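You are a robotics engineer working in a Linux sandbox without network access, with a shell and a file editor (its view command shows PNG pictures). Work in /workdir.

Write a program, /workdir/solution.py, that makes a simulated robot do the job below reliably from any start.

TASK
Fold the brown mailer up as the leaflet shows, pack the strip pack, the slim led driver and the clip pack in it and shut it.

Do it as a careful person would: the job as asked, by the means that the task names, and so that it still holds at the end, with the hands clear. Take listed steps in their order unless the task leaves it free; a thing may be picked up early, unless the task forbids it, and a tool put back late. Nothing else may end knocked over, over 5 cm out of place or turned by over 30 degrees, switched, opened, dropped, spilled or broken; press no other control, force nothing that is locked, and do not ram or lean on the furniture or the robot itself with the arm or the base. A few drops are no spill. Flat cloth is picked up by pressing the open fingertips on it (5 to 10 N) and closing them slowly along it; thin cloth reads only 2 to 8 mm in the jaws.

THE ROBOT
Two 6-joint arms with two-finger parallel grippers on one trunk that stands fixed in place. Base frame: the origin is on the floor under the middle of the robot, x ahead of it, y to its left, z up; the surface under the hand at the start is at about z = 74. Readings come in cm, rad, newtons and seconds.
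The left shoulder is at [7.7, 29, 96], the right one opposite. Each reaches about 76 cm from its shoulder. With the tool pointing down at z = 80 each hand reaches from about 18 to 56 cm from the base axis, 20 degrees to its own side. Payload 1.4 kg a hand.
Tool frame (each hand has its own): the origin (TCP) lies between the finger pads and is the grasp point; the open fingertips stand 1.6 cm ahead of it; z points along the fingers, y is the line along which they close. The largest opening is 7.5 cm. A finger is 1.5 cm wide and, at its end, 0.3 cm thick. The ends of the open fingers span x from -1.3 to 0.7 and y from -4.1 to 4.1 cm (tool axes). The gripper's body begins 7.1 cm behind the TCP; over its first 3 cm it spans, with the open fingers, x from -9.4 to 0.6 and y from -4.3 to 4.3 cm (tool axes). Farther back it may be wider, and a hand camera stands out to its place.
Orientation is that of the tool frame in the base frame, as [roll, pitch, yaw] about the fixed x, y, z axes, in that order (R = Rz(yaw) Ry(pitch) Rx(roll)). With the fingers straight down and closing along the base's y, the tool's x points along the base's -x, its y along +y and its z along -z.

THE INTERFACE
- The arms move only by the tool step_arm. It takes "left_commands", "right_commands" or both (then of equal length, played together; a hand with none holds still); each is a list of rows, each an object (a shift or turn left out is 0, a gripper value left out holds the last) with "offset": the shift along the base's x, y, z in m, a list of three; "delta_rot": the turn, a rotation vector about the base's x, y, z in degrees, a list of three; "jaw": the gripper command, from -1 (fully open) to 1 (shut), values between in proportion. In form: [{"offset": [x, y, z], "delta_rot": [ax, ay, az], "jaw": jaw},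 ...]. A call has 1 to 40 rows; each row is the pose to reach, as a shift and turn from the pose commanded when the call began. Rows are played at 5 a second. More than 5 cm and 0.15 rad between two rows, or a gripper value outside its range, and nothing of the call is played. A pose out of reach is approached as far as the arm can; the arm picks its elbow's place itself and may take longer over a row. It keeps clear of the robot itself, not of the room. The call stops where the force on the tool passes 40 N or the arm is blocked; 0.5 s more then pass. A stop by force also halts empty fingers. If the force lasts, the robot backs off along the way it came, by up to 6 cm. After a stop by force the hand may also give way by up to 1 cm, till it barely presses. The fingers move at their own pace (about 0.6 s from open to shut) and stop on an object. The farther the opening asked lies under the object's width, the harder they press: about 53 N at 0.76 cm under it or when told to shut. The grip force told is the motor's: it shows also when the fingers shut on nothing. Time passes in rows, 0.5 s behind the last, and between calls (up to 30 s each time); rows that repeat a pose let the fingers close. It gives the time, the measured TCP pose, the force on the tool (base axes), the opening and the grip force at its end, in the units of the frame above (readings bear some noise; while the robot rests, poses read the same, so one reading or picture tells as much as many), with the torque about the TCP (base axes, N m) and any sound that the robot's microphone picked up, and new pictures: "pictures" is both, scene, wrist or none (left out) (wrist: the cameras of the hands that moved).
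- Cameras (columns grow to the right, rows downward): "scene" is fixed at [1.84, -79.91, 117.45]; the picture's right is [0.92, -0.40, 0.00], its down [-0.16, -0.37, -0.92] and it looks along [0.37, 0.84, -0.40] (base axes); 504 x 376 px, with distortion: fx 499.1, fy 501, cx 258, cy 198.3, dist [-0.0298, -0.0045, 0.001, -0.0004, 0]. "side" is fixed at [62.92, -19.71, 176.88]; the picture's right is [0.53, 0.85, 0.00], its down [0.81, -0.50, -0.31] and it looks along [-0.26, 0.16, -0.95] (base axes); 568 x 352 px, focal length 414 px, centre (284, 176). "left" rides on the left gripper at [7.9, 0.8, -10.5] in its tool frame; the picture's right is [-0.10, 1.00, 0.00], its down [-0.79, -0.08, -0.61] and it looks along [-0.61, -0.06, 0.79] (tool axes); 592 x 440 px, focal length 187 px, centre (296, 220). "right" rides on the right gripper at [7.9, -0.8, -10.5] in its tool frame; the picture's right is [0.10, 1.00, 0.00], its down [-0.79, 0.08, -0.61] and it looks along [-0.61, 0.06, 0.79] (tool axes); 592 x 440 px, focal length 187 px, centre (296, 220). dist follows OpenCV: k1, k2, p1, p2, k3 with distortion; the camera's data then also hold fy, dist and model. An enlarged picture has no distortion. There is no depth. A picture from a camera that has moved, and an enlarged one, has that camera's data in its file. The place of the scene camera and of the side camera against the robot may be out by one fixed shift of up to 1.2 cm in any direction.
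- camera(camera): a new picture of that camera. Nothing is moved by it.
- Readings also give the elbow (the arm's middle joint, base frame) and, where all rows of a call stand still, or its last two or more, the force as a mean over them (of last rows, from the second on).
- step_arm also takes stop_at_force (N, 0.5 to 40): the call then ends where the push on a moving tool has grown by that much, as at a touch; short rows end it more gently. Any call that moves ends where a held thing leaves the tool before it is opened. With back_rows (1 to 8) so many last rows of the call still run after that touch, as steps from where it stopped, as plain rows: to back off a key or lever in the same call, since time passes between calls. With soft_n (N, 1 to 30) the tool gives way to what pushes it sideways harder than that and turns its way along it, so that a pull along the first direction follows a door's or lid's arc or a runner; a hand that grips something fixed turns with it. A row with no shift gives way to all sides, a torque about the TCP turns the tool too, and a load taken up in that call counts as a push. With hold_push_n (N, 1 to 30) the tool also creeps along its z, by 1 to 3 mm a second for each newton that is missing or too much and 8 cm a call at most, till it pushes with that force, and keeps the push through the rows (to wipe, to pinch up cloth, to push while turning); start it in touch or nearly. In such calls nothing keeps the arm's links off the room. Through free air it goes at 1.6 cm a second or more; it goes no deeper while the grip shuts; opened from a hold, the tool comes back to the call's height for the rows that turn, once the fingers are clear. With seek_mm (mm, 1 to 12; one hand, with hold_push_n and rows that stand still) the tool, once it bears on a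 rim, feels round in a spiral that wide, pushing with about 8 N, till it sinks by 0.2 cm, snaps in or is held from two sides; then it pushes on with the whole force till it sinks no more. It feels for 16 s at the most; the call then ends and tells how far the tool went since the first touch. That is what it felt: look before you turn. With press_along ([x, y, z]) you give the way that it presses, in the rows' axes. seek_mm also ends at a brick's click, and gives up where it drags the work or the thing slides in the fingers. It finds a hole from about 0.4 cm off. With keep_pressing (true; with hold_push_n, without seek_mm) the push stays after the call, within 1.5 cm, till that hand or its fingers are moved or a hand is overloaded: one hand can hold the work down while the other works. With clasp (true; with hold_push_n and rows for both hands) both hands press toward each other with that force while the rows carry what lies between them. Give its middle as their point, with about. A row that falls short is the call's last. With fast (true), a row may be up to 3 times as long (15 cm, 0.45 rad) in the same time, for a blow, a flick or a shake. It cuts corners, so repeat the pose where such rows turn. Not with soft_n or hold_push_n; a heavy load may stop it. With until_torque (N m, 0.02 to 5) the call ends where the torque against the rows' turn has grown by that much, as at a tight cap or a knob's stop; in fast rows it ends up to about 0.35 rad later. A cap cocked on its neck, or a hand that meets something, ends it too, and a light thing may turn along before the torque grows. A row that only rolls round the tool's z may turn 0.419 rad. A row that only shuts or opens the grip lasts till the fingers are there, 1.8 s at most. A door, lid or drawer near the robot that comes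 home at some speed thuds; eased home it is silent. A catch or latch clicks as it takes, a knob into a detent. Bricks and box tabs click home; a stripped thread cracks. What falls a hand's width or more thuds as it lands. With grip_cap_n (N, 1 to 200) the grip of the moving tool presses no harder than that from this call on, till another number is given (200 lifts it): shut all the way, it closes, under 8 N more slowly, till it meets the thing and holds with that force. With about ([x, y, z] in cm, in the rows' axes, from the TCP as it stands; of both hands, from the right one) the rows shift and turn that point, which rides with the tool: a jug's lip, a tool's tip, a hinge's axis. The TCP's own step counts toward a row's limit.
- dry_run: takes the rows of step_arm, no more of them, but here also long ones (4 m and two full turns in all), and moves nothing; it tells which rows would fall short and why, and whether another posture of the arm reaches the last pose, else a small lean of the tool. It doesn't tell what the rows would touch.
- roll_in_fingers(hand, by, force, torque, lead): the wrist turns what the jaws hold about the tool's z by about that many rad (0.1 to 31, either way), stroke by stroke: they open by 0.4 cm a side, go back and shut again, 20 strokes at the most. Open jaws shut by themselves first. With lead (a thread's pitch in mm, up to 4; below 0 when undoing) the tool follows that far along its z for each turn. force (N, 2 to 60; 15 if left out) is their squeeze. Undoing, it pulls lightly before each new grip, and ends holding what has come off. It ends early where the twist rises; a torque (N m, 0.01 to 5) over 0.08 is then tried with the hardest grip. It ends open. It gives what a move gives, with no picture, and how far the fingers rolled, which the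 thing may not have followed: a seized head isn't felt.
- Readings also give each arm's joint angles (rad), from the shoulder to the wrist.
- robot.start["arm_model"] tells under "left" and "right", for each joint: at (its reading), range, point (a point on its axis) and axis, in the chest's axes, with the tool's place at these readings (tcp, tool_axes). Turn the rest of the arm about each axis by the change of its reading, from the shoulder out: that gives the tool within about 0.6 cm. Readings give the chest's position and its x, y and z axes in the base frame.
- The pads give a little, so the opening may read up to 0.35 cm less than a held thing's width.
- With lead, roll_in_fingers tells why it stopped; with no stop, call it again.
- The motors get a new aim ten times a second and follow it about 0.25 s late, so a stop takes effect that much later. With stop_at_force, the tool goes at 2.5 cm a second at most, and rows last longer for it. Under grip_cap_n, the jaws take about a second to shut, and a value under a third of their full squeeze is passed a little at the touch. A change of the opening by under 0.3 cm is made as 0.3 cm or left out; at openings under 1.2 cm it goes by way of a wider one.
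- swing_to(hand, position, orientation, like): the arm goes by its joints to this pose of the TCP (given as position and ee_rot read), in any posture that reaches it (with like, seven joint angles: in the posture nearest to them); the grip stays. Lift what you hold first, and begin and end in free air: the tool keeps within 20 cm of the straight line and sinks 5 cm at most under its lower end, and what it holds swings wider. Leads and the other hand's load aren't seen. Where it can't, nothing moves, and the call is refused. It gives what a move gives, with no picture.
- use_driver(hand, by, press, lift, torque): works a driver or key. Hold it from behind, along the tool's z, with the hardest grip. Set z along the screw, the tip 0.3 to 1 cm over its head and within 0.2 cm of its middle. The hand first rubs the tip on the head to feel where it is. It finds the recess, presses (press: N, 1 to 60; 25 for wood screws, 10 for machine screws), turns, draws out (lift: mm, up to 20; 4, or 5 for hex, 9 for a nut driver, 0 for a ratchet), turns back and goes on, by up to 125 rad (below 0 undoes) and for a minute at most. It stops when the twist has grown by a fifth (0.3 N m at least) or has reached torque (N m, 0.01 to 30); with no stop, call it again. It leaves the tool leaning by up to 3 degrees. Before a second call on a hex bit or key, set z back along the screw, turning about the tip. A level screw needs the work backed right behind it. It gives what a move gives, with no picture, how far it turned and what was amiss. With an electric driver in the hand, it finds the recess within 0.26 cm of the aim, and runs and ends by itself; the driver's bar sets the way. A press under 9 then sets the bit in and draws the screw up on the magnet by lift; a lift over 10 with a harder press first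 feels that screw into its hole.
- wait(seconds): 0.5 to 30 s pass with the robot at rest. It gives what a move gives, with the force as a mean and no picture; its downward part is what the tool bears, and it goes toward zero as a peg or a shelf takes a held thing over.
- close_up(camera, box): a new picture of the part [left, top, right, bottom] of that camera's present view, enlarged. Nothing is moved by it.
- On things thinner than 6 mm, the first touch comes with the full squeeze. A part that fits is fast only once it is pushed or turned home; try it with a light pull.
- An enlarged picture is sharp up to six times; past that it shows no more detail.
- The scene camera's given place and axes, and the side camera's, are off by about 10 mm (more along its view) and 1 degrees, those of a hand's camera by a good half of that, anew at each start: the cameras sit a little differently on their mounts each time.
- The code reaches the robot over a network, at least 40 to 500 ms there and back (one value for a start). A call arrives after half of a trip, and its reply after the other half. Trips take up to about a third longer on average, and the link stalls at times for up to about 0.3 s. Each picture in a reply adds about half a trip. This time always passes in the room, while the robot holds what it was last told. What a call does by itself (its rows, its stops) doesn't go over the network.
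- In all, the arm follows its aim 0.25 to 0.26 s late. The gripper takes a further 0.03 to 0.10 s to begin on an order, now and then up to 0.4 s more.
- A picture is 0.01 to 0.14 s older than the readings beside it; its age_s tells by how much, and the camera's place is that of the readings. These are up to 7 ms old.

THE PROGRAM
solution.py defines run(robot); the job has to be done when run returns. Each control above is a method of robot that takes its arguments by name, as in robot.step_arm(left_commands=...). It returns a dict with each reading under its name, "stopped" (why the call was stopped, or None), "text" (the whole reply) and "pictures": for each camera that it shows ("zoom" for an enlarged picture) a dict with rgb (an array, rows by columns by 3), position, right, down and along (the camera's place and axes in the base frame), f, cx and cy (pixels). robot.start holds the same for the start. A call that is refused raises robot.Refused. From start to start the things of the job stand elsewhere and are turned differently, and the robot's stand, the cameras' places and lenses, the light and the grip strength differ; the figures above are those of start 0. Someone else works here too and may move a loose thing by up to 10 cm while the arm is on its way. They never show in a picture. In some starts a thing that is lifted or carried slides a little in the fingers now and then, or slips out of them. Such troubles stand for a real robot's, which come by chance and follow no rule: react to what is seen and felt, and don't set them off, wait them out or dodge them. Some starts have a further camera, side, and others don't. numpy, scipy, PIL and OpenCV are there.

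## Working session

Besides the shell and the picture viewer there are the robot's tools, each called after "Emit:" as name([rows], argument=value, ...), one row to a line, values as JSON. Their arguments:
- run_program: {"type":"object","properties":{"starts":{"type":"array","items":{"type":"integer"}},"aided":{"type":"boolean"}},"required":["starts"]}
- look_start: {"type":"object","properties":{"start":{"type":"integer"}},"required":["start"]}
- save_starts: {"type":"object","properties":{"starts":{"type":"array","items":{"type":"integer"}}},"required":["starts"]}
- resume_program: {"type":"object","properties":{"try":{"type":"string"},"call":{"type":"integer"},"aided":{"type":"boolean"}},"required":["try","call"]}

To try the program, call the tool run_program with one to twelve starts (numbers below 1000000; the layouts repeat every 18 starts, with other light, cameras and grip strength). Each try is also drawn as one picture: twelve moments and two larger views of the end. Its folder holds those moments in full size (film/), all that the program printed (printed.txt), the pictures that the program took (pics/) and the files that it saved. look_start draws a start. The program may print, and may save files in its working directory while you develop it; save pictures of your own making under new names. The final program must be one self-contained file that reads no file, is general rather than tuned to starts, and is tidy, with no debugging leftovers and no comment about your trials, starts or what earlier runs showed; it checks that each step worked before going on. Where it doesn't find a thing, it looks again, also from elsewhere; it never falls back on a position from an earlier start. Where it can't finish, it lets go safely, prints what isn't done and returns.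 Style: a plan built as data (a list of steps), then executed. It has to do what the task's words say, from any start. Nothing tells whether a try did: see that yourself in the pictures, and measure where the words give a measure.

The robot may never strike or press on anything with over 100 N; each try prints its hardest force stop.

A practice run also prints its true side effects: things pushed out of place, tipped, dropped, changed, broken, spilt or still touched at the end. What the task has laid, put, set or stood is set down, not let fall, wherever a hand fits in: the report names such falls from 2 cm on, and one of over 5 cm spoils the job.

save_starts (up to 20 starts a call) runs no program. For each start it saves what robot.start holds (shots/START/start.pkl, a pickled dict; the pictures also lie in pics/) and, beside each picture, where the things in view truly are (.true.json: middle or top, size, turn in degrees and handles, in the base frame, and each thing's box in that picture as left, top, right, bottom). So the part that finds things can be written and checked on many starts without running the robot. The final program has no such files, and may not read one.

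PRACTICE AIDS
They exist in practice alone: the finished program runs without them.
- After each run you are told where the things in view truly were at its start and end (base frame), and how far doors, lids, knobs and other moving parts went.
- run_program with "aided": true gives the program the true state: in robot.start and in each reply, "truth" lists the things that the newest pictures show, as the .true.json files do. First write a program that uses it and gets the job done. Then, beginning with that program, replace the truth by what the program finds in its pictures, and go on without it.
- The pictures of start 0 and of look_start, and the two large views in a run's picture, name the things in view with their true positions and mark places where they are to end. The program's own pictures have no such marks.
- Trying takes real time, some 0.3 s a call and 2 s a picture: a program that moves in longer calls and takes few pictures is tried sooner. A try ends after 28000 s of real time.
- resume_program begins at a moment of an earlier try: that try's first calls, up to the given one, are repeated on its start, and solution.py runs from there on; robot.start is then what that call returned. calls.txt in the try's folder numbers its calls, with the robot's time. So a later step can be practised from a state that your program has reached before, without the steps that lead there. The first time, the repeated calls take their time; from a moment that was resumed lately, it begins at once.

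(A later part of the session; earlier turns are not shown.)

```bash
cd /workdir && cat src/d_job.py src/d_setup.py src/e_poses.py
```

```text
# ------------------------------------------------------------------------- moving the hands

OPEN = 7.5


class Job:
    """The robot's two hands, and what is known of the mailer and the things to pack."""

    def __init__(self, robot):
        self.robot, self.reading = robot, robot.start
        self.aims = {hand: self.read(hand) for hand in SIDE}
        self.arms = {hand: Arm(hand, inverse(self.read(hand)) @ View(robot.start['pictures'][hand]).pose)
                     for hand in SIDE}
        self.place = flat(35, 0, 0)
        self.angles = dict.fromkeys(PANELS, 0.0)
        self.things = {}
        self.heard = ''

    def call(self, control, **arguments):
        reply = getattr(self.robot, control)(**arguments)
        if 'left_position' in reply:
            self.reading = reply
        self.heard += ' '.join(re.findall('heard: (.*)', reply['text']))
        return reply

    def read(self, hand):
        axes = Rotation.from_euler('xyz', self.reading[hand + '_ee_rot']).as_matrix()
        return pose(self.reading[hand + '_position'], axes)

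    def width(self, hand):
        return self.reading[hand + '_width']

    def to_room(self, hand, frame):
        return self.place @ mirrored(hand, frame)

    def from_room(self, hand, frame):
        return mirrored(hand, inverse(self.place) @ frame)

    def true(self, hand):
        return self.arms[hand].true(self.read(hand))

    def at(self, hand):
        return self.from_room(hand, self.true(hand))

    def aim(self, hand):
        return self.from_room(hand, self.arms[hand].true(self.aims[hand]))

    def margin(self, hand, poses):
        return min(self.arms[hand].margin(self.to_room(hand, frame)) for frame in poses)

    def pushing(self, hand, frame, force, part=FINGER_END):
        """The aim that makes a part of the tool exert a force when the tool is at this pose."""
        mirror = np.array([1, SIDE[hand], 1])
        force = self.place[:3, :3] @ (mirror * force)
        return self.from_room(hand, self.arms[hand].sprung(self.to_room(hand, frame), force, mirror * part))

    def command(self, hand, frame):
        aim = self.aims[hand]
        return {'offset': ((frame[:3, 3] - aim[:3, 3]) / 100).tolist(),
                'delta_rot': np.degrees(rotation_vector(frame[:3, :3] @ aim[:3, :3].T)).tolist()}

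    def play(self, rows, widths, **options):
        """Plays rows of poses as the robot reads them. Tells whether it stopped at a touch."""
        hitches = 0
        while any(rows.values()):
            commands = {}
            for hand, way in rows.items():
                commands[hand + '_commands'] = [self.command(hand, frame) for frame in way[:40]]
                for row, width in zip(commands[hand + '_commands'], widths.get(hand, [])):
                    row['jaw'] = float(np.clip(1 - 2 * width / OPEN, -1, 1))
            reply = self.call('step_arm', **commands, **options)
            stopped = reply['stopped'] or ''
            short = re.search(r'out of reach.*?row (\d+) \((.*?short by ([\d.]+) cm and ([\d.]+) rad)', reply['text'])
            hitches += bool(stopped or short)
            self.aims.update({hand: self.read(hand) if stopped or short else way[:40][-1]
                              for hand, way in rows.items()})
            if not stopped and not short:
                done = 40
            elif 'as much as was asked' in stopped:
                return True
            elif 'left the tool' in stopped and hitches < 20:
                done = int(re.search(r'row (\d+)', stopped).group(1)) - 1
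            elif not stopped and float(short.group(3)) < 1 and float(short.group(4)) < 0.1 and hitches < 8:
                done = int(short.group(1))
            else:
                raise Trouble(stopped or short.group(2))
            bridge, _ = self.lay_out({hand: way[done:done + 1] for hand, way in rows.items()}, 4)
            widths = {hand: [*np.repeat(way[done:done + 1], len(bridge[hand])), *way[done + 1:]]
                      for hand, way in widths.items()}
            rows = {hand: bridge[hand] + way[done + 1:] for hand, way in rows.items()}
        return False

    def lay_out(self, ways, step):
        """Rows from the present aims through the ways' poses, and the row at which each is reached."""
        rows, last, marks = {hand: [] for hand in ways}, dict(self.aims), []
        for goals in zip(*ways.values()):
            count = 1
            for hand, goal in zip(ways, goals):
                axes = [self.arms[hand].between(last[hand], goal, share)[:3, :3] for share in np.linspace(0, 1, 7)]
                turn = 6 * max(np.linalg.norm(rotation_vector(b @ a.T)) for a, b in zip(axes, axes[1:]))
                distance = np.linalg.norm(goal[:3, 3] - last[hand][:3, 3])
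                count = max(count, int(np.ceil(max(distance / step, turn / 0.12) - 1e-6)))
            for hand, goal in zip(ways, goals):
                rows[hand] += [self.arms[hand].between(last[hand], goal, (k + 1) / count) for k in range(count)]
                last[hand] = goal
            marks.append(len(rows[hand]) - 1)
        return rows, marks

    def travel(self, ways, widths=None, step=2.5, hold=0, **options):
        """Leads hands through true poses in the room; a width is one for all poses or one for each."""
        ways = {hand: [self.arms[hand].told(frame) for frame in np.reshape(way, (-1, 4, 4))]
                for hand, way in ways.items()}
        rows, marks = self.lay_out(ways, step)
        rows = {hand: way + way[-1:] * hold for hand, way in rows.items()}
        widths = {hand: np.interp(np.arange(len(rows[hand])), marks, np.broadcast_to(width, len(marks)))
                  for hand, width in (widths or {}).items() if width is not None}
        return self.play(rows, widths, **options)

    def move_both(self, ways, widths=None, **options):
        return self.travel({hand: self.to_room(hand, np.array(way)) for hand, way in ways.items()},
                           widths, **options)

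    def move(self, hand, way, width=None, **options):
        return self.move_both({hand: way}, {hand: width}, **options)

    def grip(self, hand, frame, low=0.1, high=0.8):
        """Shuts the fingers at a pose, and tells whether they hold card."""
        self.move(hand, frame, 0, step=1, hold=2)
        return low < self.width(hand) < high

    def let_go(self, hand, width=3, back=7):
        here = self.at(hand)
        self.move(hand, here, width, hold=2)
        self.move(hand, backed(here, back), step=3)

    def settle(self, hand, frame):
        """Aims beyond a pose by what the hand lags behind; the aim's height is the pose's."""
        here, aim = self.at(hand), self.aim(hand)
        position = aim[:3, 3] + frame[:3, 3] - here[:3, 3]
        position[2] = frame[2, 3]
        self.move(hand, pose(position, frame[:3, :3] @ here[:3, :3].T @ aim[:3, :3]), step=0.6, hold=1)

    def look(self, doubts=None, hands=SIDE, shift=1.0):
        """Measures the mailer's place, doubtful by shift, and the angles named: name -> (guess, doubt)."""
        views = [self.view(hand) for hand in hands]
        doubts = doubts or {}
        self.angles.update({name: guess for name, (guess, _) in doubts.items()})
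        self.place, self.angles = fit_mailer(
            views, self.place, self.angles, {name: doubt for name, (_, doubt) in doubts.items()}, shift)

    def view(self, hand):
        picture = self.call('camera', camera=hand)['pictures'][hand]
        view, arm = View(picture), self.arms[hand]
        view.pose = self.true(hand) @ arm.mount
        view.mark_gripper(self.true(hand), self.width(hand))
        return view


# ---------------------------------------------------------- finding the blank, calibrating

# From the middle of the blank: ahead, outward, up; azimuth and tilt of the fingers; roll.
CALIBRATION_POSES = ((0, 14, 16, 0, 10, 0), (6, 12, 9, -50, 35, 60), (-2, 17, 7, -80, 40, -50),
                     (8, 10, 14, -20, 25, -60), (2, 13, 8, -10, 5, 60), (10, 17, 11, -60, 45, 10),
                     (0, 10, 6, -40, 20, -10))


def look_for_blank(job):
    for x, y in ((34, 14), (42, 22), (30, 26)):
        job.travel({hand: mirrored(hand, tool([x, y, TABLE + 22], -UP, -U)) for hand in SIDE},
                   dict.fromkeys(SIDE, OPEN), step=4, hold=1)
        job.place, score = find_blank([job.view(hand) for hand in SIDE])
        if score > 0.45:
            return
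    raise Trouble('the blank was not found')


def solve_errors(job, cameras, fingertips):
    """Fits both arms' errors and the blank's place to the camera poses and fingertips that were seen."""
    start = job.place

    def misses(state):
        job.place = start @ flat(*state[36:], 0)
        for arm, errors in zip(job.arms.values(), state[:36].reshape(2, 18)):
            arm.set_errors(errors)
        views = []
        for arm, joints, camera, weight in cameras:
            error = inverse(job.place @ camera) @ arm.true_at(joints) @ arm.mount
            views.append(weight @ np.r_[error[:3, 3], rotation_vector(error[:3, :3])])
        return views

    def costs(state):
        terms = [miss / (1 + miss @ miss / 40) ** 0.25 for miss in misses(state)]
        for arm, width, rays in fingertips:
            tips = apply(inverse(arm.mount), np.add(FINGER_CORNER, width / 2 * V) * [[1, -1, 1], [1, 1, 1]])
            terms.append((tips[:, :2] / tips[:, 2:] - rays).ravel() / 0.0015)
        return np.concatenate(terms + [state / np.r_[Arm.SPREAD, Arm.SPREAD, 10, 10, 30]])

    first = np.concatenate([arm.errors for arm in job.arms.values()] + [np.zeros(3)])
    return np.linalg.norm(np.reshape(misses(least_squares(costs, first, max_nfev=8).x), (-1, 6)), axis=1)


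def calibrate(job):
    """Views of the flat blank from many postures tell where hands and cameras truly are."""
    for _ in range(3):
        look_for_blank(job)
        middle = flat(np.clip(job.place[0, 3], 33, 40), job.place[1, 3] / 2, 0)
        cameras, fingertips = [], []
        for u, v, z, azimuth, tilt, roll in CALIBRATION_POSES:
            axes = hinge(np.zeros(3), heading(azimuth - 90), tilt) @ flat(0, 0, roll, 0) @ tool(UP, -UP, -U)
            job.travel({hand: middle @ mirrored(hand, pose([u, v, z], axes[:3, :3])) for hand in SIDE}, step=4, hold=2)
            for hand, arm in job.arms.items():
                view = job.view(hand)
                fit = Fit([view], job.place, job.angles, dict.fromkeys(PANELS, 0.01), 0.001, (1.5, 0.07))
                if fit.matches > 100 and fit.support > 0.6:
                    doubt = np.linalg.inv(fit.information[-6:, -6:]) + np.diag(np.repeat([0.05, 0.003], 3) ** 2)
                    cameras.append((arm, arm.joints(job.read(hand)), inverse(job.place) @ fit.cameras[0],
                                    np.linalg.cholesky(np.linalg.inv(doubt)).T))
                tips = find_fingertips(view, job.true(hand), job.width(hand))
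                if tips is not None:
                    fingertips.append((arm, job.width(hand), (tips - view.centre) / view.focus))
            misses = solve_errors(job, cameras, fingertips)
        if np.sum(misses < 8) >= 12:
            return
    raise Trouble('the views of the blank did not agree')


# ----------------------------------------------------------------------- poses of the hands

LOOKOUT = tool([-7, 15, 21], lean(-62, 38), -U)


def finger(which, width):
    """The end of one finger, on the side of the tool's y that is given by the sign."""
    return np.array([0.08, which * width / 2, 1.6])


def ear_panel(wall, wall_angle, ear_angle):
    return panel(f'left {wall} ear', {wall: wall_angle, f'left {wall} ear': ear_angle})


def holder(height):
    """Shut fingers that hold the flat blank down."""
    return tool([6, 3, height], lean(-50, 18), V)


def on_ear(ear, reach, tilt, under=0.0):
    """The lower of two slightly open fingers at the back ear of the flat blank."""
    point = apply(ear_panel('back', 0, ear), [9.3, EAR_V + reach, -under])
    return tool(point, lean(-90, tilt), -U, finger(1, 2))


def low_grip(wall, ear, slant=22):
    """A grip on a back ear that is possible while its wall is low."""
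    return ear_panel('back', wall, ear) @ tool([9, EAR_V + 2.1, 0], heading(-90 - slant), -U)


def high_grip(wall, ear):
    """A grip on a back ear that is possible once its wall is steep."""
    return ear_panel('back', wall, ear) @ tool([9.6, EAR_V + 2.1, 0], heading(-136), U)


def clamp(wall=90):
    """A grip on the front wall over its top edge."""
    return panel('front', {'front': wall}) @ tool([-10.1, 6, 0], heading(-33), V, TCP)


def scoop(wall, u, height, width):
    """The clamp's attitude, with its lower fingertip at a given place."""
    axes = clamp(wall)[:3, :3]
    return pose([u, 5.2, height] - axes @ finger(-np.sign(axes[2, 1]), width), axes)


# By the ear's angle: azimuth and tilt of the fingers, azimuth of the camera, height on the wall.
EAR_SWEEP = {'back': {-30: (-90, 38, 200, 2.4), 20: (-90, 38, 215, 2.2), 60: (-88, 36, 242, 1.6),
                      100: (-65, 33, 250, 1.4), 135: (-54, 35, 258, 1.4), 165: (-41, 41, 258, 1.4)},
             'front': {-30: (-70, 34, 240, 2.2), 20: (-70, 34, 240, 2.0), 60: (-80, 32, 250, 1.6),
                       100: (-86, 27, 255, 1.4), 135: (-92, 27, 255, 1.4), 165: (-100, 25, 255, 1.4)}}


def ear_sweep(wall, wall_angle, ear):
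    """Shut fingers behind an ear, and the way they push it."""
    table = EAR_SWEEP[wall]
    azimuth, tilt, camera, height = (np.interp(ear, list(table), column) for column in zip(*table.values()))
    frame = ear_panel(wall, wall_angle, ear)
    point = apply(frame, [(BASE_U + height) * (1 if wall == 'back' else -1), EAR_V + 4.5, -0.35])
    return tool(point, lean(azimuth, tilt), heading(camera)), frame[:3, 2]


def behind_lid(wall):
    """Shut fingers behind the upper corner of the lid, which stands in line with the back wall."""
    return tool(apply(panel('lid', {'back': wall}), [23.2, 7.2, -0.14]), lean(-82, 62), -U, (0.7, 0, 1.6))


BOTH_EARS = tool([1, EAR_V, 1.2], lean(0, 35), -U)


def astride(height):
    """The fingers on either side of a side wall."""
    return tool([-1, 9.5, height], lean(0, 26), -U)


def side_tool(point, tilt, part):
    """The fingers close along v and are tilted inward."""
    return tool(point, cos(26) * lean(-90, tilt) + sin(26) * U, -U, part)


def roller(outer, fold, tilt, width):
    """One finger on the inner wall, which is folded so far from the outer one; and the way it pushes."""
    frame = panel('left inner', {'left outer': outer, 'left top': fold / 2, 'left inner': fold / 2})
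    return side_tool(apply(frame, [-1.5, INNER_V + 4, -0.2]), tilt, (0.3, -width / 2 - 0.05, 1.6)), frame[:3, 2]


def roller_span(fold):
    """The tilt and width that put the roller's other finger on the upright outer wall."""
    tilt = min(50, 90 - fold / 2)
    inner = apply(roller(90, fold, tilt, 0)[0], (0.3, -0.05, 1.6))
    return tilt, min(7.4, (10.05 - inner[1]) / cos(tilt))


def squeezer(tilt, width, height):
    """The outer finger low on the outer wall."""
    return side_tool([-1.5, 10.02, height], tilt, (0.3, width / 2, 1.6))


def lid_grip(back):
    """A grip on the upright lid and its flat wing."""
    return tool(apply(panel('lid', {'back': back}), [LID_U + 8, 6.7, 0]), lean(-90, 52), UP)


def wing_roller(back, wing, gap):
    """One finger on the wing, the other a gap behind the lid: pose, width and the way it pushes."""
    angles = {'back': back, 'left wing': wing}
    frame = panel('left wing', angles)
    point = apply(frame, [LID_U + 6.3, WING_V + 4.5, -CARD / 2 - 0.22 * max(0, cos(wing))])
    rear = apply(panel('lid', angles), [LID_U + 6.3, 0, -CARD / 2])[0] + gap
    width = max(0, rear - point[0])
    return tool(point + width / 2 * U, lean(-90, 52), UP), width, frame[:3, 2]


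def tuck_sweep(back, tuck):
    """Shut fingers behind the tuck flap of the upright lid, and the way they push it."""
    frame = panel('tuck', {'back': back, 'tuck': tuck})
    part = (np.interp(tuck, [60, 120], [0.65, 0.1]), 0, 1.6)
    return tool(apply(frame, [TUCK_U + 4.6, 3, -CARD / 2]), lean(-75, 45), -U, part), frame[:3, 2]


def cross_tool(point, tilt, slant, part):
    """The fingers close along u; they are tilted toward the lid and slanted inward."""
    return tool(point, cos(slant) * lean(0, tilt) - sin(slant) * V, V, part)


def lid_cup(lid, tuck, tilt, slack):
    """One finger on the tuck flap, the other on the lid or some slack off it: pose and width."""
    angles = {'back': 90, 'lid': lid, 'tuck': tuck}
    point, top = apply(panel('tuck', angles), [TUCK_U + 4, -3, -CARD / 2]), panel('lid', angles)
    width = (apply(top, [LID_U, 0, -CARD / 2]) - point) @ top[:3, 2] / (lean(0, tilt + 90) @ top[:3, 2]) + slack
    return cross_tool(point, tilt, np.interp(lid, [0, 40], [45, 22]), finger(-1, width)), width


def lid_press(lid, tilt, width):
    """The rear finger on the lid."""
    point = apply(panel('lid', {'back': 90, 'lid': lid}), [LID_U + 7.5, -3, -CARD / 2])
    return cross_tool(point, tilt, 22, finger(1, width))


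def backstop(gap):
    """Shut fingers behind the back wall."""
    return tool([6.04 + gap, 1.5, 4], lean(-90, 62), -U, (0.65, 0, 1.6))
```

```bash
cd /workdir && cat src/f_fold.py
```

```text
# ----------------------------------------------------------------------- folding the walls

def require(condition, trouble):
    if not condition:
        raise Trouble(trouble)


def carried(job, hand, goal, frame, share=1.0):
    """Where a pose gets to when the mailer is moved that share of the way to a goal in the room."""
    return job.from_room(hand, blend(job.place, goal, share) @ mirrored(hand, frame))


def first_grip(job):
    """The hand that reaches its back ear best, and how far it can slant its grip."""
    def reach(hand, slant):
        return job.margin(hand, [on_ear(0, 7, 50), low_grip(0, 45, slant), low_grip(45, 42, slant)])

    choices = [(slant, reach(hand, slant), hand) for hand in SIDE for slant in (22, 10, 0)]
    slant, margin, hand = max(choices, key=lambda choice: (choice[1] > 0.15, choice))
    require(margin > 0, 'no hand reaches a back ear')
    return hand, slant


def pry_ear(job, hand, force):
    """Lifts a flat ear by pushing a fingertip against its cut edge and raising it."""
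    def on_edge(ear, push, lift, reach=5.56):
        frame = ear_panel('back', 0, ear)
        return job.pushing(hand, on_ear(ear, reach, 50 - max(0, ear - 20)),
                           lift * max(ear, 0) * frame[:3, 2] - push * frame[:3, 1], finger(1, 2))

    job.move(hand, [shifted(on_ear(0, 6.4, 50), height * UP) for height in (3, 0.7, -0.2)], 2, step=1.5)
    job.move(hand, [shifted(on_ear(0, 5.26, 50), -0.15 * UP), on_edge(-6, force, 0)], step=0.3)
    job.move(hand, [on_edge(ear, force, 0.07) for ear in range(0, 46, 5)], step=0.4)
    job.move(hand, [on_edge(30, 0, 0), on_edge(25, 0, 0, 7.1), on_ear(25, 9, 45)], step=0.6)


def take_back_ear(job, hand, slant):
    helper, ear = OTHER[hand], hand + ' back ear'
    job.move_both({hand: on_ear(35, 10, 45), helper: holder(10)}, {hand: 2, helper: 0}, step=4)
    job.look({ear: (job.angles[ear], 5)}, shift=2)
    job.move(helper, [holder(1.5), holder(0.6), holder(-0.8)], step=1.2)
    for force in (9, 11, 13, 15):
        if job.angles[ear] < 10:
            pry_ear(job, hand, force)
            job.look({ear: (12, 10)})
        if job.angles[ear] >= 10:
            job.move(hand, [on_ear(angle, reach, 45, 0.14) for angle, reach in (
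                (20, 7.5), (6, 6.8), (7, 4.8), (25, 4.6), (43, 4.4), (43, 2.4))], 2, step=1)
            job.move(hand, low_grip(0, 45, slant), 1.2)
            if job.grip(hand, low_grip(0, 45, slant)):
                job.move(helper, [holder(0.8), holder(12)], step=3)
                return
            job.let_go(hand, 2)
            job.look({ear: (12, 10)})
    raise Trouble('the back ear could not be lifted')


def bring_blank_near(job):
    """Draws the blank to where a hand can take a back ear with the slant that it needs."""
    hand, slant = first_grip(job)
    if slant < 22:
        take_back_ear(job, hand, slant)
        goal = flat(37, 3 * SIDE[hand], 14 * SIDE[hand])
        job.move(hand, [carried(job, hand, goal, low_grip(4, 45, slant), share) for share in (0, 0.5, 1)], step=1.5)
        job.place = goal
        job.move(hand, low_grip(0, 33, slant), step=1)
        job.let_go(hand, 2.5)
        job.look({hand + ' back ear': (20, 10)}, shift=2)


def raise_back_wall(job):
    """One hand raises the wall by its ear, then both take the ears from above."""
    hand, slant = first_grip(job)
    helper, goal = OTHER[hand], flat(38, 0, 0)
    take_back_ear(job, hand, slant)
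    job.move(helper, tool([-2, 20, 16], lean(-50, 18), V), 3, step=4)
    job.move(hand, [carried(job, hand, goal, low_grip(wall, 42), share) for wall, share in (
        (15, 0), (30, 0), (45, 0.1), (55, 0.4), (65, 0.7), (73, 1))], step=1.3, hold=1)
    job.place = goal
    job.move(helper, backed(high_grip(70, 0), 8), step=4)
    for _ in range(3):
        job.look({'back': (71, 5), 'base': (0, 2), hand + ' back ear': (40, 5)}, shift=1.5)
        wall = job.angles['back'] - job.angles['base']
        job.move(helper, [backed(high_grip(wall, 0), 4), high_grip(wall, 0)], 3, step=1.5)
        if job.grip(helper, high_grip(wall, 0)):
            break
        job.let_go(helper)
    require(job.width(helper) < 1, 'the raised back wall could not be taken over')
    job.move(hand, low_grip(wall, 35), 3, hold=3)
    job.move(hand, backed(low_grip(wall, 30), 7), step=2)
    job.move(helper, high_grip(92, 0), step=1, hold=1)
    for _ in range(3):
        job.move(hand, backed(high_grip(90, 15), 8), 4, step=2)
        job.look({'back': (89, 4), 'base': (1, 2), hand + ' back ear': (20, 8)})
        ear = job.angles[hand + ' back ear']
        job.move(hand, [backed(high_grip(90, ear - 3), 2), high_grip(90, ear - 6)], step=2)
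        if job.grip(hand, high_grip(90, 5)):
            return
        job.let_go(hand, 4)
    raise Trouble('the second back ear could not be taken')


def crease_back_wall(job):
    """Bends the wall far over, so that it will stand upright by itself."""
    def bend(stages, **options):
        job.move_both({hand: [job.pushing(hand, high_grip(wall, ear), force * panel('back', {'back': wall})[:3, 2], TCP)
                              for wall, ear, force in stages] for hand in SIDE}, step=1, **options)

    goal = flat(46.5, 0, 0)
    job.move_both({hand: carried(job, hand, goal, high_grip(92, 0)) for hand in SIDE}, step=1.5, hold=1)
    job.place = goal
    job.look({'back': (90, 4), 'base': (1, 2), 'left back ear': (0, 4), 'right back ear': (0, 4)})
    bend([(110, -15, 4), (130, -40, 5), (150, -62, 7), (164, -80, 11)], hold=12)
    bend([(150, -62, 3), (130, -40, 2), (110, -15, 1), (92, 0, 0), (90, 12, 0)], hold=1)
    require(all(0.1 < job.width(hand) < 0.8 for hand in SIDE), 'a back ear slipped out')


def raise_front_wall(job):
    """The right hand tips the blank back, the left one takes the front wall from below."""
    goal = flat(44.5, -1.5, -8)
    job.move_both({hand: carried(job, hand, goal, high_grip(88, 4)) for hand in SIDE}, step=1.5, hold=1)
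    job.place = goal
    job.let_go('left', 3, 4.5)
    job.move('right', [high_grip(75, 2), high_grip(63, 0)], step=1, hold=1)
    job.move('left', tool([-2, 20, 17], lean(-80, 30), -U), 5, step=4)
    for _ in range(3):
        job.move('left', shifted(scoop(56, -13, 8, 5), 3 * V), 5, step=4)
        job.look({'base': (10, 5), 'back': (74, 5), 'front': (job.angles['front'], 8), 'left back ear': (-4, 6)})
        job.move('left', [scoop(56, -13.8, 4, 5), scoop(55, -13.4, 0.8, 5), scoop(50, -10, 0.7, 5)], step=1.2)
        job.move('left', [scoop(50, -9.6, 2.5, 5), scoop(50, -9.6, 2.5, 2.5), scoop(50, -8.4, 2.9, 0.3)],
                 [5, 2.5, 0], step=0.4, hold=3)
        if 0.1 < job.width('left') < 1.2:
            break
        job.let_go('left', 5)
    require(job.width('left') < 1.2, 'the front wall could not be taken')
    job.move('right', high_grip(63, 0), 3, hold=2)
    job.move('right', [backed(high_grip(63, 0), 5), shifted(backed(high_grip(63, 0), 5), [-3, 3, 6])], step=2)
    job.move('left', [shifted(clamp(wall), UP) for wall in (60, 75, 94)], step=1.2, hold=1)
    require(0.1 < job.width('left') < 0.8, 'the front wall slipped out')
    job.move('left', shifted(clamp(94), -2 * UP), step=0.25, stop_at_force=7)
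    job.move('right', LOOKOUT, 0, step=4)
    job.look({'base': (0, 1), 'front': (90, 4), 'back': (78, 8), 'right back ear': (-4, 6)}, shift=1.5)


def centre_mailer(job):
    """The hand on the front wall brings the mailer to where both hands can work on it."""
    goal, start = flat(40, 0, 0), job.aim('left')
    end = carried(job, 'left', goal, start)
    job.move('left', [shifted(start, 0.4 * UP), shifted(end, 0.4 * UP), end], step=1.5, hold=1)
    job.place = goal
    job.look({'base': (0, 1), 'front': (90, 3), 'back': (job.angles['back'], 3)}, shift=1.5)
    upright = clamp()
    upright[2, 3] = job.at('left')[2, 3] - 0.2
    job.settle('left', upright)
    job.look({'base': (0, 1), 'front': (90, 2), 'back': (job.angles['back'], 2)})


def fold_ear(job, hand, wall):
    """Sweeps an ear far round, so that it springs back to square."""
    def sweep(ear):
        return ear_sweep(wall, job.angles[wall], ear)[0]

    def push(ear):
        frame, way = ear_sweep(wall, job.angles[wall], ear)
        return job.pushing(hand, frame, max(0, 0.8 + 0.024 * ear) * way)

    first = min(job.angles[f'{hand} {wall} ear'], 40)
    start = sweep(first - 18)
    job.move(hand, [shifted(start, [0, 7, 6]), shifted(start, [0, 3, 0.5])], 0, step=3)
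    job.move(hand, [start] + [push(ear) for ear in (*np.arange(first, 100, 15), *np.linspace(110, 165, 5))],
             step=1.2, hold=2)
    job.move(hand, [sweep(ear) for ear in (140, 115, 90, 65)] + [shifted(sweep(65), [0, 3, 6])], step=2)


def fold_ears(job, hand):
    todo = ['back', 'front']
    for _ in range(3):
        for wall in todo:
            fold_ear(job, hand, wall)
        job.move(hand, LOOKOUT, step=4)
        job.look({'back': (job.angles['back'], 8), 'front': (90, 2),
                  f'{hand} back ear': (88, 30), f'{hand} front ear': (88, 30)})
        todo = [wall for wall in ('back', 'front') if job.angles[f'{hand} {wall} ear'] < 70]
        if not todo:
            return
    raise Trouble(f'a {hand} ear did not fold')


def change_hands(job, hand):
    """A hand takes the front wall over from the other."""
    for _ in range(3):
        job.move(hand, backed(clamp(), 7), 4, step=3)
        job.move(hand, clamp(), step=1.5)
        if job.grip(hand, clamp()):
            break
        job.let_go(hand, 4)
    require(job.width(hand) < 0.8, 'the front wall could not be taken over')
    job.let_go(OTHER[hand])
    job.settle(hand, shifted(clamp(), -0.3 * UP))
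    job.move(OTHER[hand], LOOKOUT, 0, step=4)
    job.look({'front': (90, 2), 'back': (job.angles['back'], 3)})


def hold_both_walls(job, hand):
    """Sets the back wall upright; then one grip on the overlapping ears holds both walls."""
    aim = 87
    for _ in range(4):
        if job.angles['back'] > 85:
            break
        start = behind_lid(job.angles['back'] - 8)
        job.move(hand, [shifted(backed(start, 7), [-5, 2, 1]), backed(start, 5), start], 0, step=3)
        job.move(hand, [behind_lid(80), behind_lid(aim)], step=1.2, hold=1)
        job.move(hand, [behind_lid(83), behind_lid(81), backed(behind_lid(81), 7)], step=2)
        job.move(hand, LOOKOUT, step=4)
        job.look({'back': (87, 4), 'front': (90, 2)})
        aim += min(88 - job.angles['back'], 6)
    for _ in range(3):
        job.move(hand, [shifted(BOTH_EARS, [-3, 7, 9]), shifted(BOTH_EARS, 7 * UP)], 3.5, step=3)
        job.move(hand, BOTH_EARS, step=1.5, hold=1)
        if job.grip(hand, BOTH_EARS):
            job.let_go(OTHER[hand])
            return
        job.let_go(hand, 3.5)
    raise Trouble('the ears could not be gripped')


def raise_side(job, hand):
    """The holding hand lifts the mailer a little, so that the fingers get under the flat side."""
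    def under(v, height):
        return side_tool([-2.5, v, height], 50, FINGER_END)

    helper = OTHER[hand]
    held = job.aim(helper)
    job.move_both({helper: shifted(held, 2.5 * UP), hand: under(27, 6)}, {hand: 0}, step=3)
    job.move(hand, [under(26, 0.9), under(22, 0.9)], step=1.3)
    job.move_both({helper: held, hand: roller(18, 0, 50, 0)[0]}, step=1)
    job.move(hand, [rolling(job, hand, outer, 0, 50, 0, 1.2 + outer / 60) for outer in (30, 45)], step=1.5)


def rolling(job, hand, outer, fold, tilt, width, force):
    frame, way = roller(outer, fold, tilt, width)
    return job.pushing(hand, frame, force * way, (0.3, -width / 2, 1.6))


def roll_side(job, hand):
    """Stands the outer wall up, and rolls the inner one over the ears and down."""
    job.move(hand, [rolling(job, hand, outer, 0, 50, 0, 1.2 + outer / 60) for outer in (60, 75, 90)], 0,
             step=1.5, hold=1)
    stages = [(20, 50, 2, 3.5), (40, 50, 4.4, 4)]
    stages += [(fold, roller_span(fold)[0], roller_span(fold)[1] + 0.4, 3) for fold in (60, 75, 90)]
    job.move(hand, [rolling(job, hand, 90, *stage) for stage in stages], [stage[2] for stage in stages],
             step=1, hold=1)
    folds = (105, 120, 135)
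    job.move(hand, [roller(90, fold, *roller_span(fold))[0] for fold in folds],
             [roller_span(fold)[1] for fold in folds], step=0.6, hold=2)
    job.move(hand, [squeezer(15, 4.6, 1.6), squeezer(8, 4.2, 1)], [4.6, 4.2], step=0.5)
    job.move(hand, [squeezer(2 * (width - 1), width, 1) for width in (3, 2, 0.9)], [3, 2, 0.9], step=0.3)


def seat_side(job, hand):
    """Squeezes the inner wall against the outer one and presses its tabs into their slots."""
    def on_top(height):
        return tool([-0.5, 9.3, height], lean(0, 20), -U)

    job.move(hand, squeezer(0, 0.9, 1), 0, hold=1)
    doubled = 0.6 < job.width(hand) < 1.3
    job.move(hand, squeezer(0, 0.9, 1), 3)
    job.move(hand, astride(9), step=3)
    job.move(hand, on_top(8.5), 0, hold=2)
    job.move(hand, [on_top(7.3), on_top(5.9)], step=0.4, hold=2)
    job.move(hand, on_top(9))
    return doubled


def lock_side(job, hand):
    job.move(hand, LOOKOUT, 0, step=4)
    job.look({'back': (job.angles['back'], 2), 'front': (90, 2)})
    raise_side(job, hand)
    job.look({hand + ' outer': (42, 8), hand + ' top': (0, 4)})
    job.heard = ''
    roll_side(job, hand)
    seat_side(job, hand)
    job.angles.update({hand + ' outer': 90, hand + ' top': 90, hand + ' inner': 90})


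def hold_locked_side(job, hand):
    job.move(hand, astride(9), 3, hold=1)
    job.move(hand, astride(3))
    require(job.grip(hand, astride(3), 0.6, 1.3), 'the locked side could not be gripped')
    job.let_go(OTHER[hand])


def let_go_of_box(job, hand):
    job.let_go(hand, 3, 8)
    job.move_both(dict.fromkeys(SIDE, LOOKOUT), step=4)
    job.look({'back': (90, 2), 'front': (90, 2)})
```

```bash
cd /workdir && cat src/g_pack.py src/h_shut.py src/i_plan.py
```

```text
# ---------------------------------------------------------------------------------- packing

SQUEEZE = 20
# Where each thing goes (u, v), and the tilt and slant that keep the hand clear of walls and lid.
BERTHS = {'slim led driver': (2.8, -3.05, 22, 22), 'clip pack': (2.8, 4.75, 22, 10), 'strip pack': (-1.1, 0, -3, 15)}


def hand_for(place):
    return 'left' if place[1, 3] > -4 else 'right'


def look_for_thing(job, name, near=None):
    """Looks from above where the thing was last, then over the whole table."""
    spots = [(36, 30), (36, -30), (48, 18), (48, -34), (48, 38), (34, 12), (34, -12), (32, 44), (32, -44)]
    for x, y in ([near[:2, 3]] if near is not None else []) + spots:
        hand = hand_for(flat(x, y, 0))
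        job.travel({hand: tool([np.clip(x, 32, 48), y, TABLE + 22], -UP, -U)}, {hand: OPEN}, step=4, hold=1)
        view = job.view(hand)
        for other in THINGS:
            place = find_thing(view, other)
            if place is not None and (other == name or other not in job.things):
                job.things[other] = place
                if other == name:
                    return
    raise Trouble(f'the {name} was not found')


def find_things(job):
    for name in THINGS:
        if name not in job.things:
            look_for_thing(job, name)


def thing_grip(turn, slant, tilt=0):
    """A grip from above in a thing's own frame; with no turn, the fingers close across its width."""
    along = cos(slant) * lean(90, tilt) + sin(slant) * U
    return flat(0, 0, turn, 0) @ tool([0, 0, 0.2 + 0.6 * sin(slant) + 2.4 * abs(sin(tilt))], along, -U, (-0.2, 0, 1.6))


def choose_grip(job, hand, name, grips):
    """The first of the grips (turn, slant, tilt) that the hand can reach, or None."""
    for grip in grips:
        frame = job.things[name] @ thing_grip(*grip)
        outermost = apply(frame, [(-9.4, 0, -6), (9, 0, -12)])[:, 0].max()
        if min(job.arms[hand].margin(backed(frame, back)) for back in (0, 8)) > 0.12 and outermost < max(frame[0, 3] + 6, 56):
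            reply = job.call('dry_run', **{hand + '_commands': [job.command(hand, job.arms[hand].told(frame))]})
            if 'short' not in reply['text']:
                return grip
    return None


def pick(job, hand, name, grips):
    """Takes a thing, after a last look at it. Gives the hand's pose in the thing's frame, or None."""
    for _ in range(4):
        grip = choose_grip(job, hand, name, grips)
        if grip is None:
            return None
        place, held = job.things[name], thing_grip(*grip)
        width = THINGS[name][0][0 if grip[0] % 180 else 1]
        job.travel({hand: [shifted(backed(place @ held, 8), 8 * UP), backed(place @ held, 8)]}, {hand: OPEN}, step=4, hold=1)
        seen = find_thing(job.view(hand), name)
        if seen is None:
            look_for_thing(job, name, place)
            continue
        job.things[name] = seen = seen @ flat(0, 0, 180 * (seen[:2, 0] @ place[:2, 0] < 0), 0)
        if np.linalg.norm(seen[:3, 3] - place[:3, 3]) > 2.5 or seen[:2, 0] @ place[:2, 0] < cos(15):
            continue
        job.travel({hand: [backed(seen @ held, 3), seen @ held]}, {hand: min(OPEN, width + 2.2)}, step=1.5, hold=1)
        job.travel({hand: seen @ held}, {hand: 0}, hold=5, grip_cap_n=SQUEEZE)
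        if abs(job.width(hand) - width) < 0.6:
            got = (inverse(seen @ flat(0, 0, grip[0], 0)) @ job.true(hand))[:3, 3] - thing_grip(0, *grip[1:])[:3, 3]
            return thing_grip(*grip[:2]) @ pose() if grip[2] else flat(0, 0, grip[0], 0) @ shifted(
                thing_grip(0, grip[1]), got * [1, 0, 1])
        job.travel({hand: backed(seen @ held, 8)}, {hand: OPEN})
    raise Trouble(f'the {name} could not be picked up')


def release(job, hand, way_out):
    job.travel({hand: job.arms[hand].true(job.aims[hand])}, {hand: job.width(hand) + 1}, hold=3, grip_cap_n=200)
    job.travel({hand: way_out})


def in_the_way(job, name):
    """Whether a thing lies where the blank or the hands will pass."""
    corners = apply(job.things[name], corners_of(name, (0,)))
    near_blank = any((panel_at(apply(inverse(blend(job.place, flat(38, 0, 0), share)), corners + 2 * heading(azimuth))) >= 0).any()
                     for share in np.linspace(0, 1, 6) for azimuth in range(0, 360, 45))
    return near_blank or ((np.abs(corners[:, 1]) < 30) & (corners[:, 0] > 21) & (corners[:, 0] < 64)).any()


def packing_grips(name):
    return [(turn, BERTHS[name][3], 0) for turn in (0, 180)]


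def find_parking(job, hand, name):
    job.travel({hand: tool([42, 34 * SIDE[hand], TABLE + 22], -UP, -U)}, {hand: OPEN}, step=4, hold=1)
    view = job.view(hand)
    length, width, _ = THINGS[name][0]
    area = [(x, y, 0) for x in np.arange(-length / 2 - 2, length / 2 + 2.1, 0.5) for y in np.arange(-3.5, 3.6, 0.5) * (width + 6) / 7]
    spots = sorted((flat(x, y * SIDE[hand], 0) for x in range(30, 51, 2) for y in range(33, 48, 2)),
                   key=lambda spot: np.hypot(spot[0, 3] - 40, 1.5 * (abs(spot[1, 3]) - 35)))
    for spot in spots:
        if is_bare_table(view, apply(spot, area)):
            return spot
    raise Trouble(f'there is no room to set the {name} aside')


def set_aside(job, name):
    """Moves a thing out of the way, to where it can be taken for packing."""
    for _ in range(4):
        hand = hand_for(job.things[name])
        if not in_the_way(job, name) and choose_grip(job, hand, name, packing_grips(name)):
            return
        spot = find_parking(job, hand, name)
        turns = (0, 180, 90, 270) if THINGS[name][0][0] < 6 else (0, 180)
        held = pick(job, hand, name, [(turn, slant, tilt) for tilt in (0, 8, -8, 15, -15)
                                      for slant in (15, 30, 0, 42) for turn in turns])
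        require(held is not None, f'the {name} is out of reach')
        spot = max((spot, spot @ flat(0, 0, 180, 0)), key=lambda place: job.arms[hand].margin(place @ held))
        job.travel({hand: [shifted(job.true(hand), 3 * UP), shifted(spot @ held, 3 * UP)]})
        if job.width(hand) > 1:
            job.travel({hand: spot @ held}, step=1, hold=1)
        release(job, hand, backed(spot @ held, 8))
        look_for_thing(job, name, spot)
    raise Trouble(f'the {name} could not be set aside')


def pack(job, name):
    u, v, tilt, slant = BERTHS[name]
    for _ in range(4):
        hand = hand_for(job.things[name])
        job.move(hand, shifted(LOOKOUT, [0, 12, 0]), step=4)
        held = pick(job, hand, name, packing_grips(name))
        require(held is not None, f'the {name} is out of reach')
        lowest = CARD + 0.05 + THINGS[name][0][1] / 2 * abs(sin(tilt))
        lying = hinge([u, 0, lowest], -V, tilt) @ flat(u, v, -90 * SIDE[hand], lowest)
        lying = lying @ flat(0, 0, 180 * (held[0, 0] > 0), 0)
        berth = mirrored(hand, lying @ held)
        over = shifted(berth, 8.5 * -lean(0, tilt))
        job.travel({hand: shifted(job.true(hand), 3 * UP)})
        job.move(hand, [pose([over[0, 3], 21, 5.5], over[:3, :3]), pose([over[0, 3], 19, over[2, 3]], over[:3, :3]), over])
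        if job.width(hand) > 1:
            job.move(hand, berth, step=1.2, hold=1)
            release(job, hand, job.to_room(hand, over))
            job.move(hand, LOOKOUT, step=4)
            job.look({'back': (90, 2), 'front': (90, 2)})
            return
        job.move(hand, LOOKOUT, step=4)
        look_for_thing(job, name, job.things[name])
    raise Trouble(f'the {name} could not be packed')


# -------------------------------------------------------------------------- shutting the lid

def hold_lid(job, hand):
    job.move_both(dict.fromkeys(SIDE, LOOKOUT), step=4)
    for _ in range(3):
        job.look({'back': (job.angles['back'], 2), 'lid': (0, 2)})
        grip = lid_grip(job.angles['back'])
        job.move(hand, [shifted(backed(grip, 10), [-8, 3, 2]), backed(grip, 10)], 5, step=3)
        job.move(hand, grip, step=1.5)
        if job.grip(hand, grip):
            return
        job.let_go(hand, 5, 10)
    raise Trouble('the lid could not be gripped')


def fold_tuck(job, hand):
    def sweep(tuck):
        return tuck_sweep(job.angles['back'], tuck)[0]

    def push(tuck):
        frame, way = tuck_sweep(job.angles['back'], tuck)
        return job.pushing(hand, frame, 0.7 * crease_force(tuck, 16.6, 4.6) * way)

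    for _ in range(3):
        start = sweep(-20)
        job.move(hand, [shifted(start, [-2, 9, 3]), shifted(start, [0, 5, 3]), start], 0, step=3)
        job.move(hand, [push(tuck) for tuck in (0, 20, 40, 60, 80, 100, 115)], step=1, hold=1)
        job.move(hand, [sweep(100), sweep(75), sweep(45), shifted(sweep(40), [-2, 6, 5])], step=1.5)
        job.move(hand, LOOKOUT, step=4)
        job.look({'back': (job.angles['back'], 2), 'tuck': (55, 25)})
        if job.angles['tuck'] > 40:
            return
    raise Trouble('the tuck flap did not fold')


def fold_wing(job, hand):
    """Rolls a wing right over onto the lid, and ends with both squeezed together."""
    def push(wing, gap):
        frame, width, way = wing_roller(job.angles['back'], wing, gap)
        force = 0.7 * crease_force(wing, 10.5, 4.5) * way
        return job.pushing(hand, frame, force * [wing <= 90, 1, 1]), width

    start = wing_roller(job.angles['back'], -18, 0.5)[0]
    job.move(hand, [shifted(start, [-2, 7, 5]), shifted(start, [0, 4, 2]), start], 0, step=3)
    for stages in ([(0, 0.6), (20, 0.6), (45, 0.6), (60, 0.6), (75, 0.6), (90, 0.6)],
                   [(105, 0.4), (120, 0.2), (135, 0.1), (150, 0), (168, 0)]):
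        job.move(hand, *zip(*(push(*stage) for stage in stages)), step=0.8, hold=1)
    require(job.grip(hand, wing_roller(job.angles['back'], 170, 0)[0], 0.35, 1.3), f'the {hand} wing did not fold')
    job.angles[hand + ' wing'] = 172


def leave_wing(job, hand):
    way, widths, _ = zip(*(wing_roller(job.angles['back'], wing, gap) for wing, gap in (
        (165, 0.2), (150, 0.2), (125, 0.4), (100, 0.6), (70, 0.8))))
    job.move(hand, [*way, shifted(way[-1], [0, 5, 3])], [*widths, widths[-1]], step=1.5)
    job.angles[hand + ' wing'] = 97


def fold_wings(job, hand):
    """The hand begins while the other holds the lid; then its own grip holds the lid in turn."""
    fold_wing(job, hand)
    job.let_go(OTHER[hand], 4, 9)
    fold_wing(job, OTHER[hand])
    leave_wing(job, hand)
    leave_wing(job, OTHER[hand])
    job.move_both(dict.fromkeys(SIDE, LOOKOUT), step=4)
    job.look({'back': (90, 2), 'lid': (0, 3), 'tuck': (job.angles['tuck'], 5),
              'left wing': (97, 10), 'right wing': (97, 10)})


def shut_lid(job, hand):
    """The fingers cup lid and tuck flap and lead the flap in, while the other hand backs the box."""
    helper = OTHER[hand]
    job.move(helper, [shifted(backed(backstop(1.5), 9), [-6, 3, 8]), shifted(backed(backstop(1.5), 9), 2 * UP),
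                      backstop(1.5), backstop(0.1)], 0)
    start, width = lid_cup(0, 40, 0, 2)
    job.move(hand, [shifted(start, [-3, 8, 1]), shifted(start, [-1, 3, 1]), start], width, step=3)
    job.move(hand, *zip(*(lid_cup(*stage) for stage in (
        (2, 58, 0, 2), (15, 64, 0, 1.6), (28, 76, 0, 1.2), (40, 88, 2, 0.5)))), step=0.8, hold=1)
    lag = {hand: np.zeros(3), helper: np.zeros(3)}
    for stage in ((45, 99, 9, 0), (50, 108, 17, 0), (54, 115, 23, 0), (60, 115, 27, 0), (66, 114, 30, 0)):
        cup, width = lid_cup(*stage)
        goals = {hand: cup, helper: backstop(0)}
        job.move_both({name: shifted(goals[name], lag[name]) for name in SIDE}, {hand: width}, step=0.6, hold=1)
        for name in SIDE:
            lag[name] += 0.8 * (apply(goals[name], FINGER_END) - apply(job.at(name), FINGER_END))
            lag[name] = np.clip(lag[name], -0.6, 0.6)
    stages = ((70, 22, 5), (76, 8, 6.2), (83, 0, 7.4), (90, 0, 7.4), (96, 0, 7.4))
    job.move(hand, [shifted(lid_press(*stage), [-0.3, 0, -0.2]) for stage in stages],
             [stage[2] for stage in stages], step=0.5, hold=15)
    job.move(hand, shifted(lid_press(90, 0, 7.4), 6 * UP), step=1)
    job.move(helper, [backstop(1.5), shifted(backed(backstop(1.5), 9), 4 * UP)])
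    job.move_both(dict.fromkeys(SIDE, LOOKOUT), step=4)
    job.look({'lid': (88, 25), 'tuck': (90, 20)})


# --------------------------------------------------------------------------------- the plan

def withdraw(job):
    job.move_both(dict.fromkeys(SIDE, shifted(LOOKOUT, [0, 5, 3])), dict.fromkeys(SIDE, OPEN), step=4)


PLAN = [
    ('find the blank', calibrate),
    ('find the things', find_things),
    *[(f'set the {name} aside', set_aside, name) for name in THINGS],
    ('bring the blank near', bring_blank_near),
    ('raise the back wall', raise_back_wall),
    ('crease the back wall', crease_back_wall),
    ('raise the front wall', raise_front_wall),
    ('centre the mailer', centre_mailer),
    ('fold the right ears', fold_ears, 'right'),
    ('change hands', change_hands, 'right'),
    ('fold the left ears', fold_ears, 'left'),
    ('hold both walls', hold_both_walls, 'left'),
    ('lock the right side', lock_side, 'right'),
    ('hold the right side', hold_locked_side, 'right'),
    ('lock the left side', lock_side, 'left'),
    ('let go of the box', let_go_of_box, 'right'),
    *[(f'pack the {name}', pack, name) for name in BERTHS],
    ('hold the lid', hold_lid, 'left'),
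    ('fold the tuck flap', fold_tuck, 'right'),
    ('fold the wings', fold_wings, 'right'),
    ('shut the lid', shut_lid, 'right'),
    ('withdraw', withdraw),
]


def run(robot):
    job = Job(robot)
    for number, (_, step, *arguments) in enumerate(PLAN):
        try:
            step(job, *arguments)
        except (Trouble, robot.Refused) as trouble:
            print(f'Stopped, because {trouble}. Not done:', ', '.join(title for title, *_ in PLAN[number:]))
            return
```

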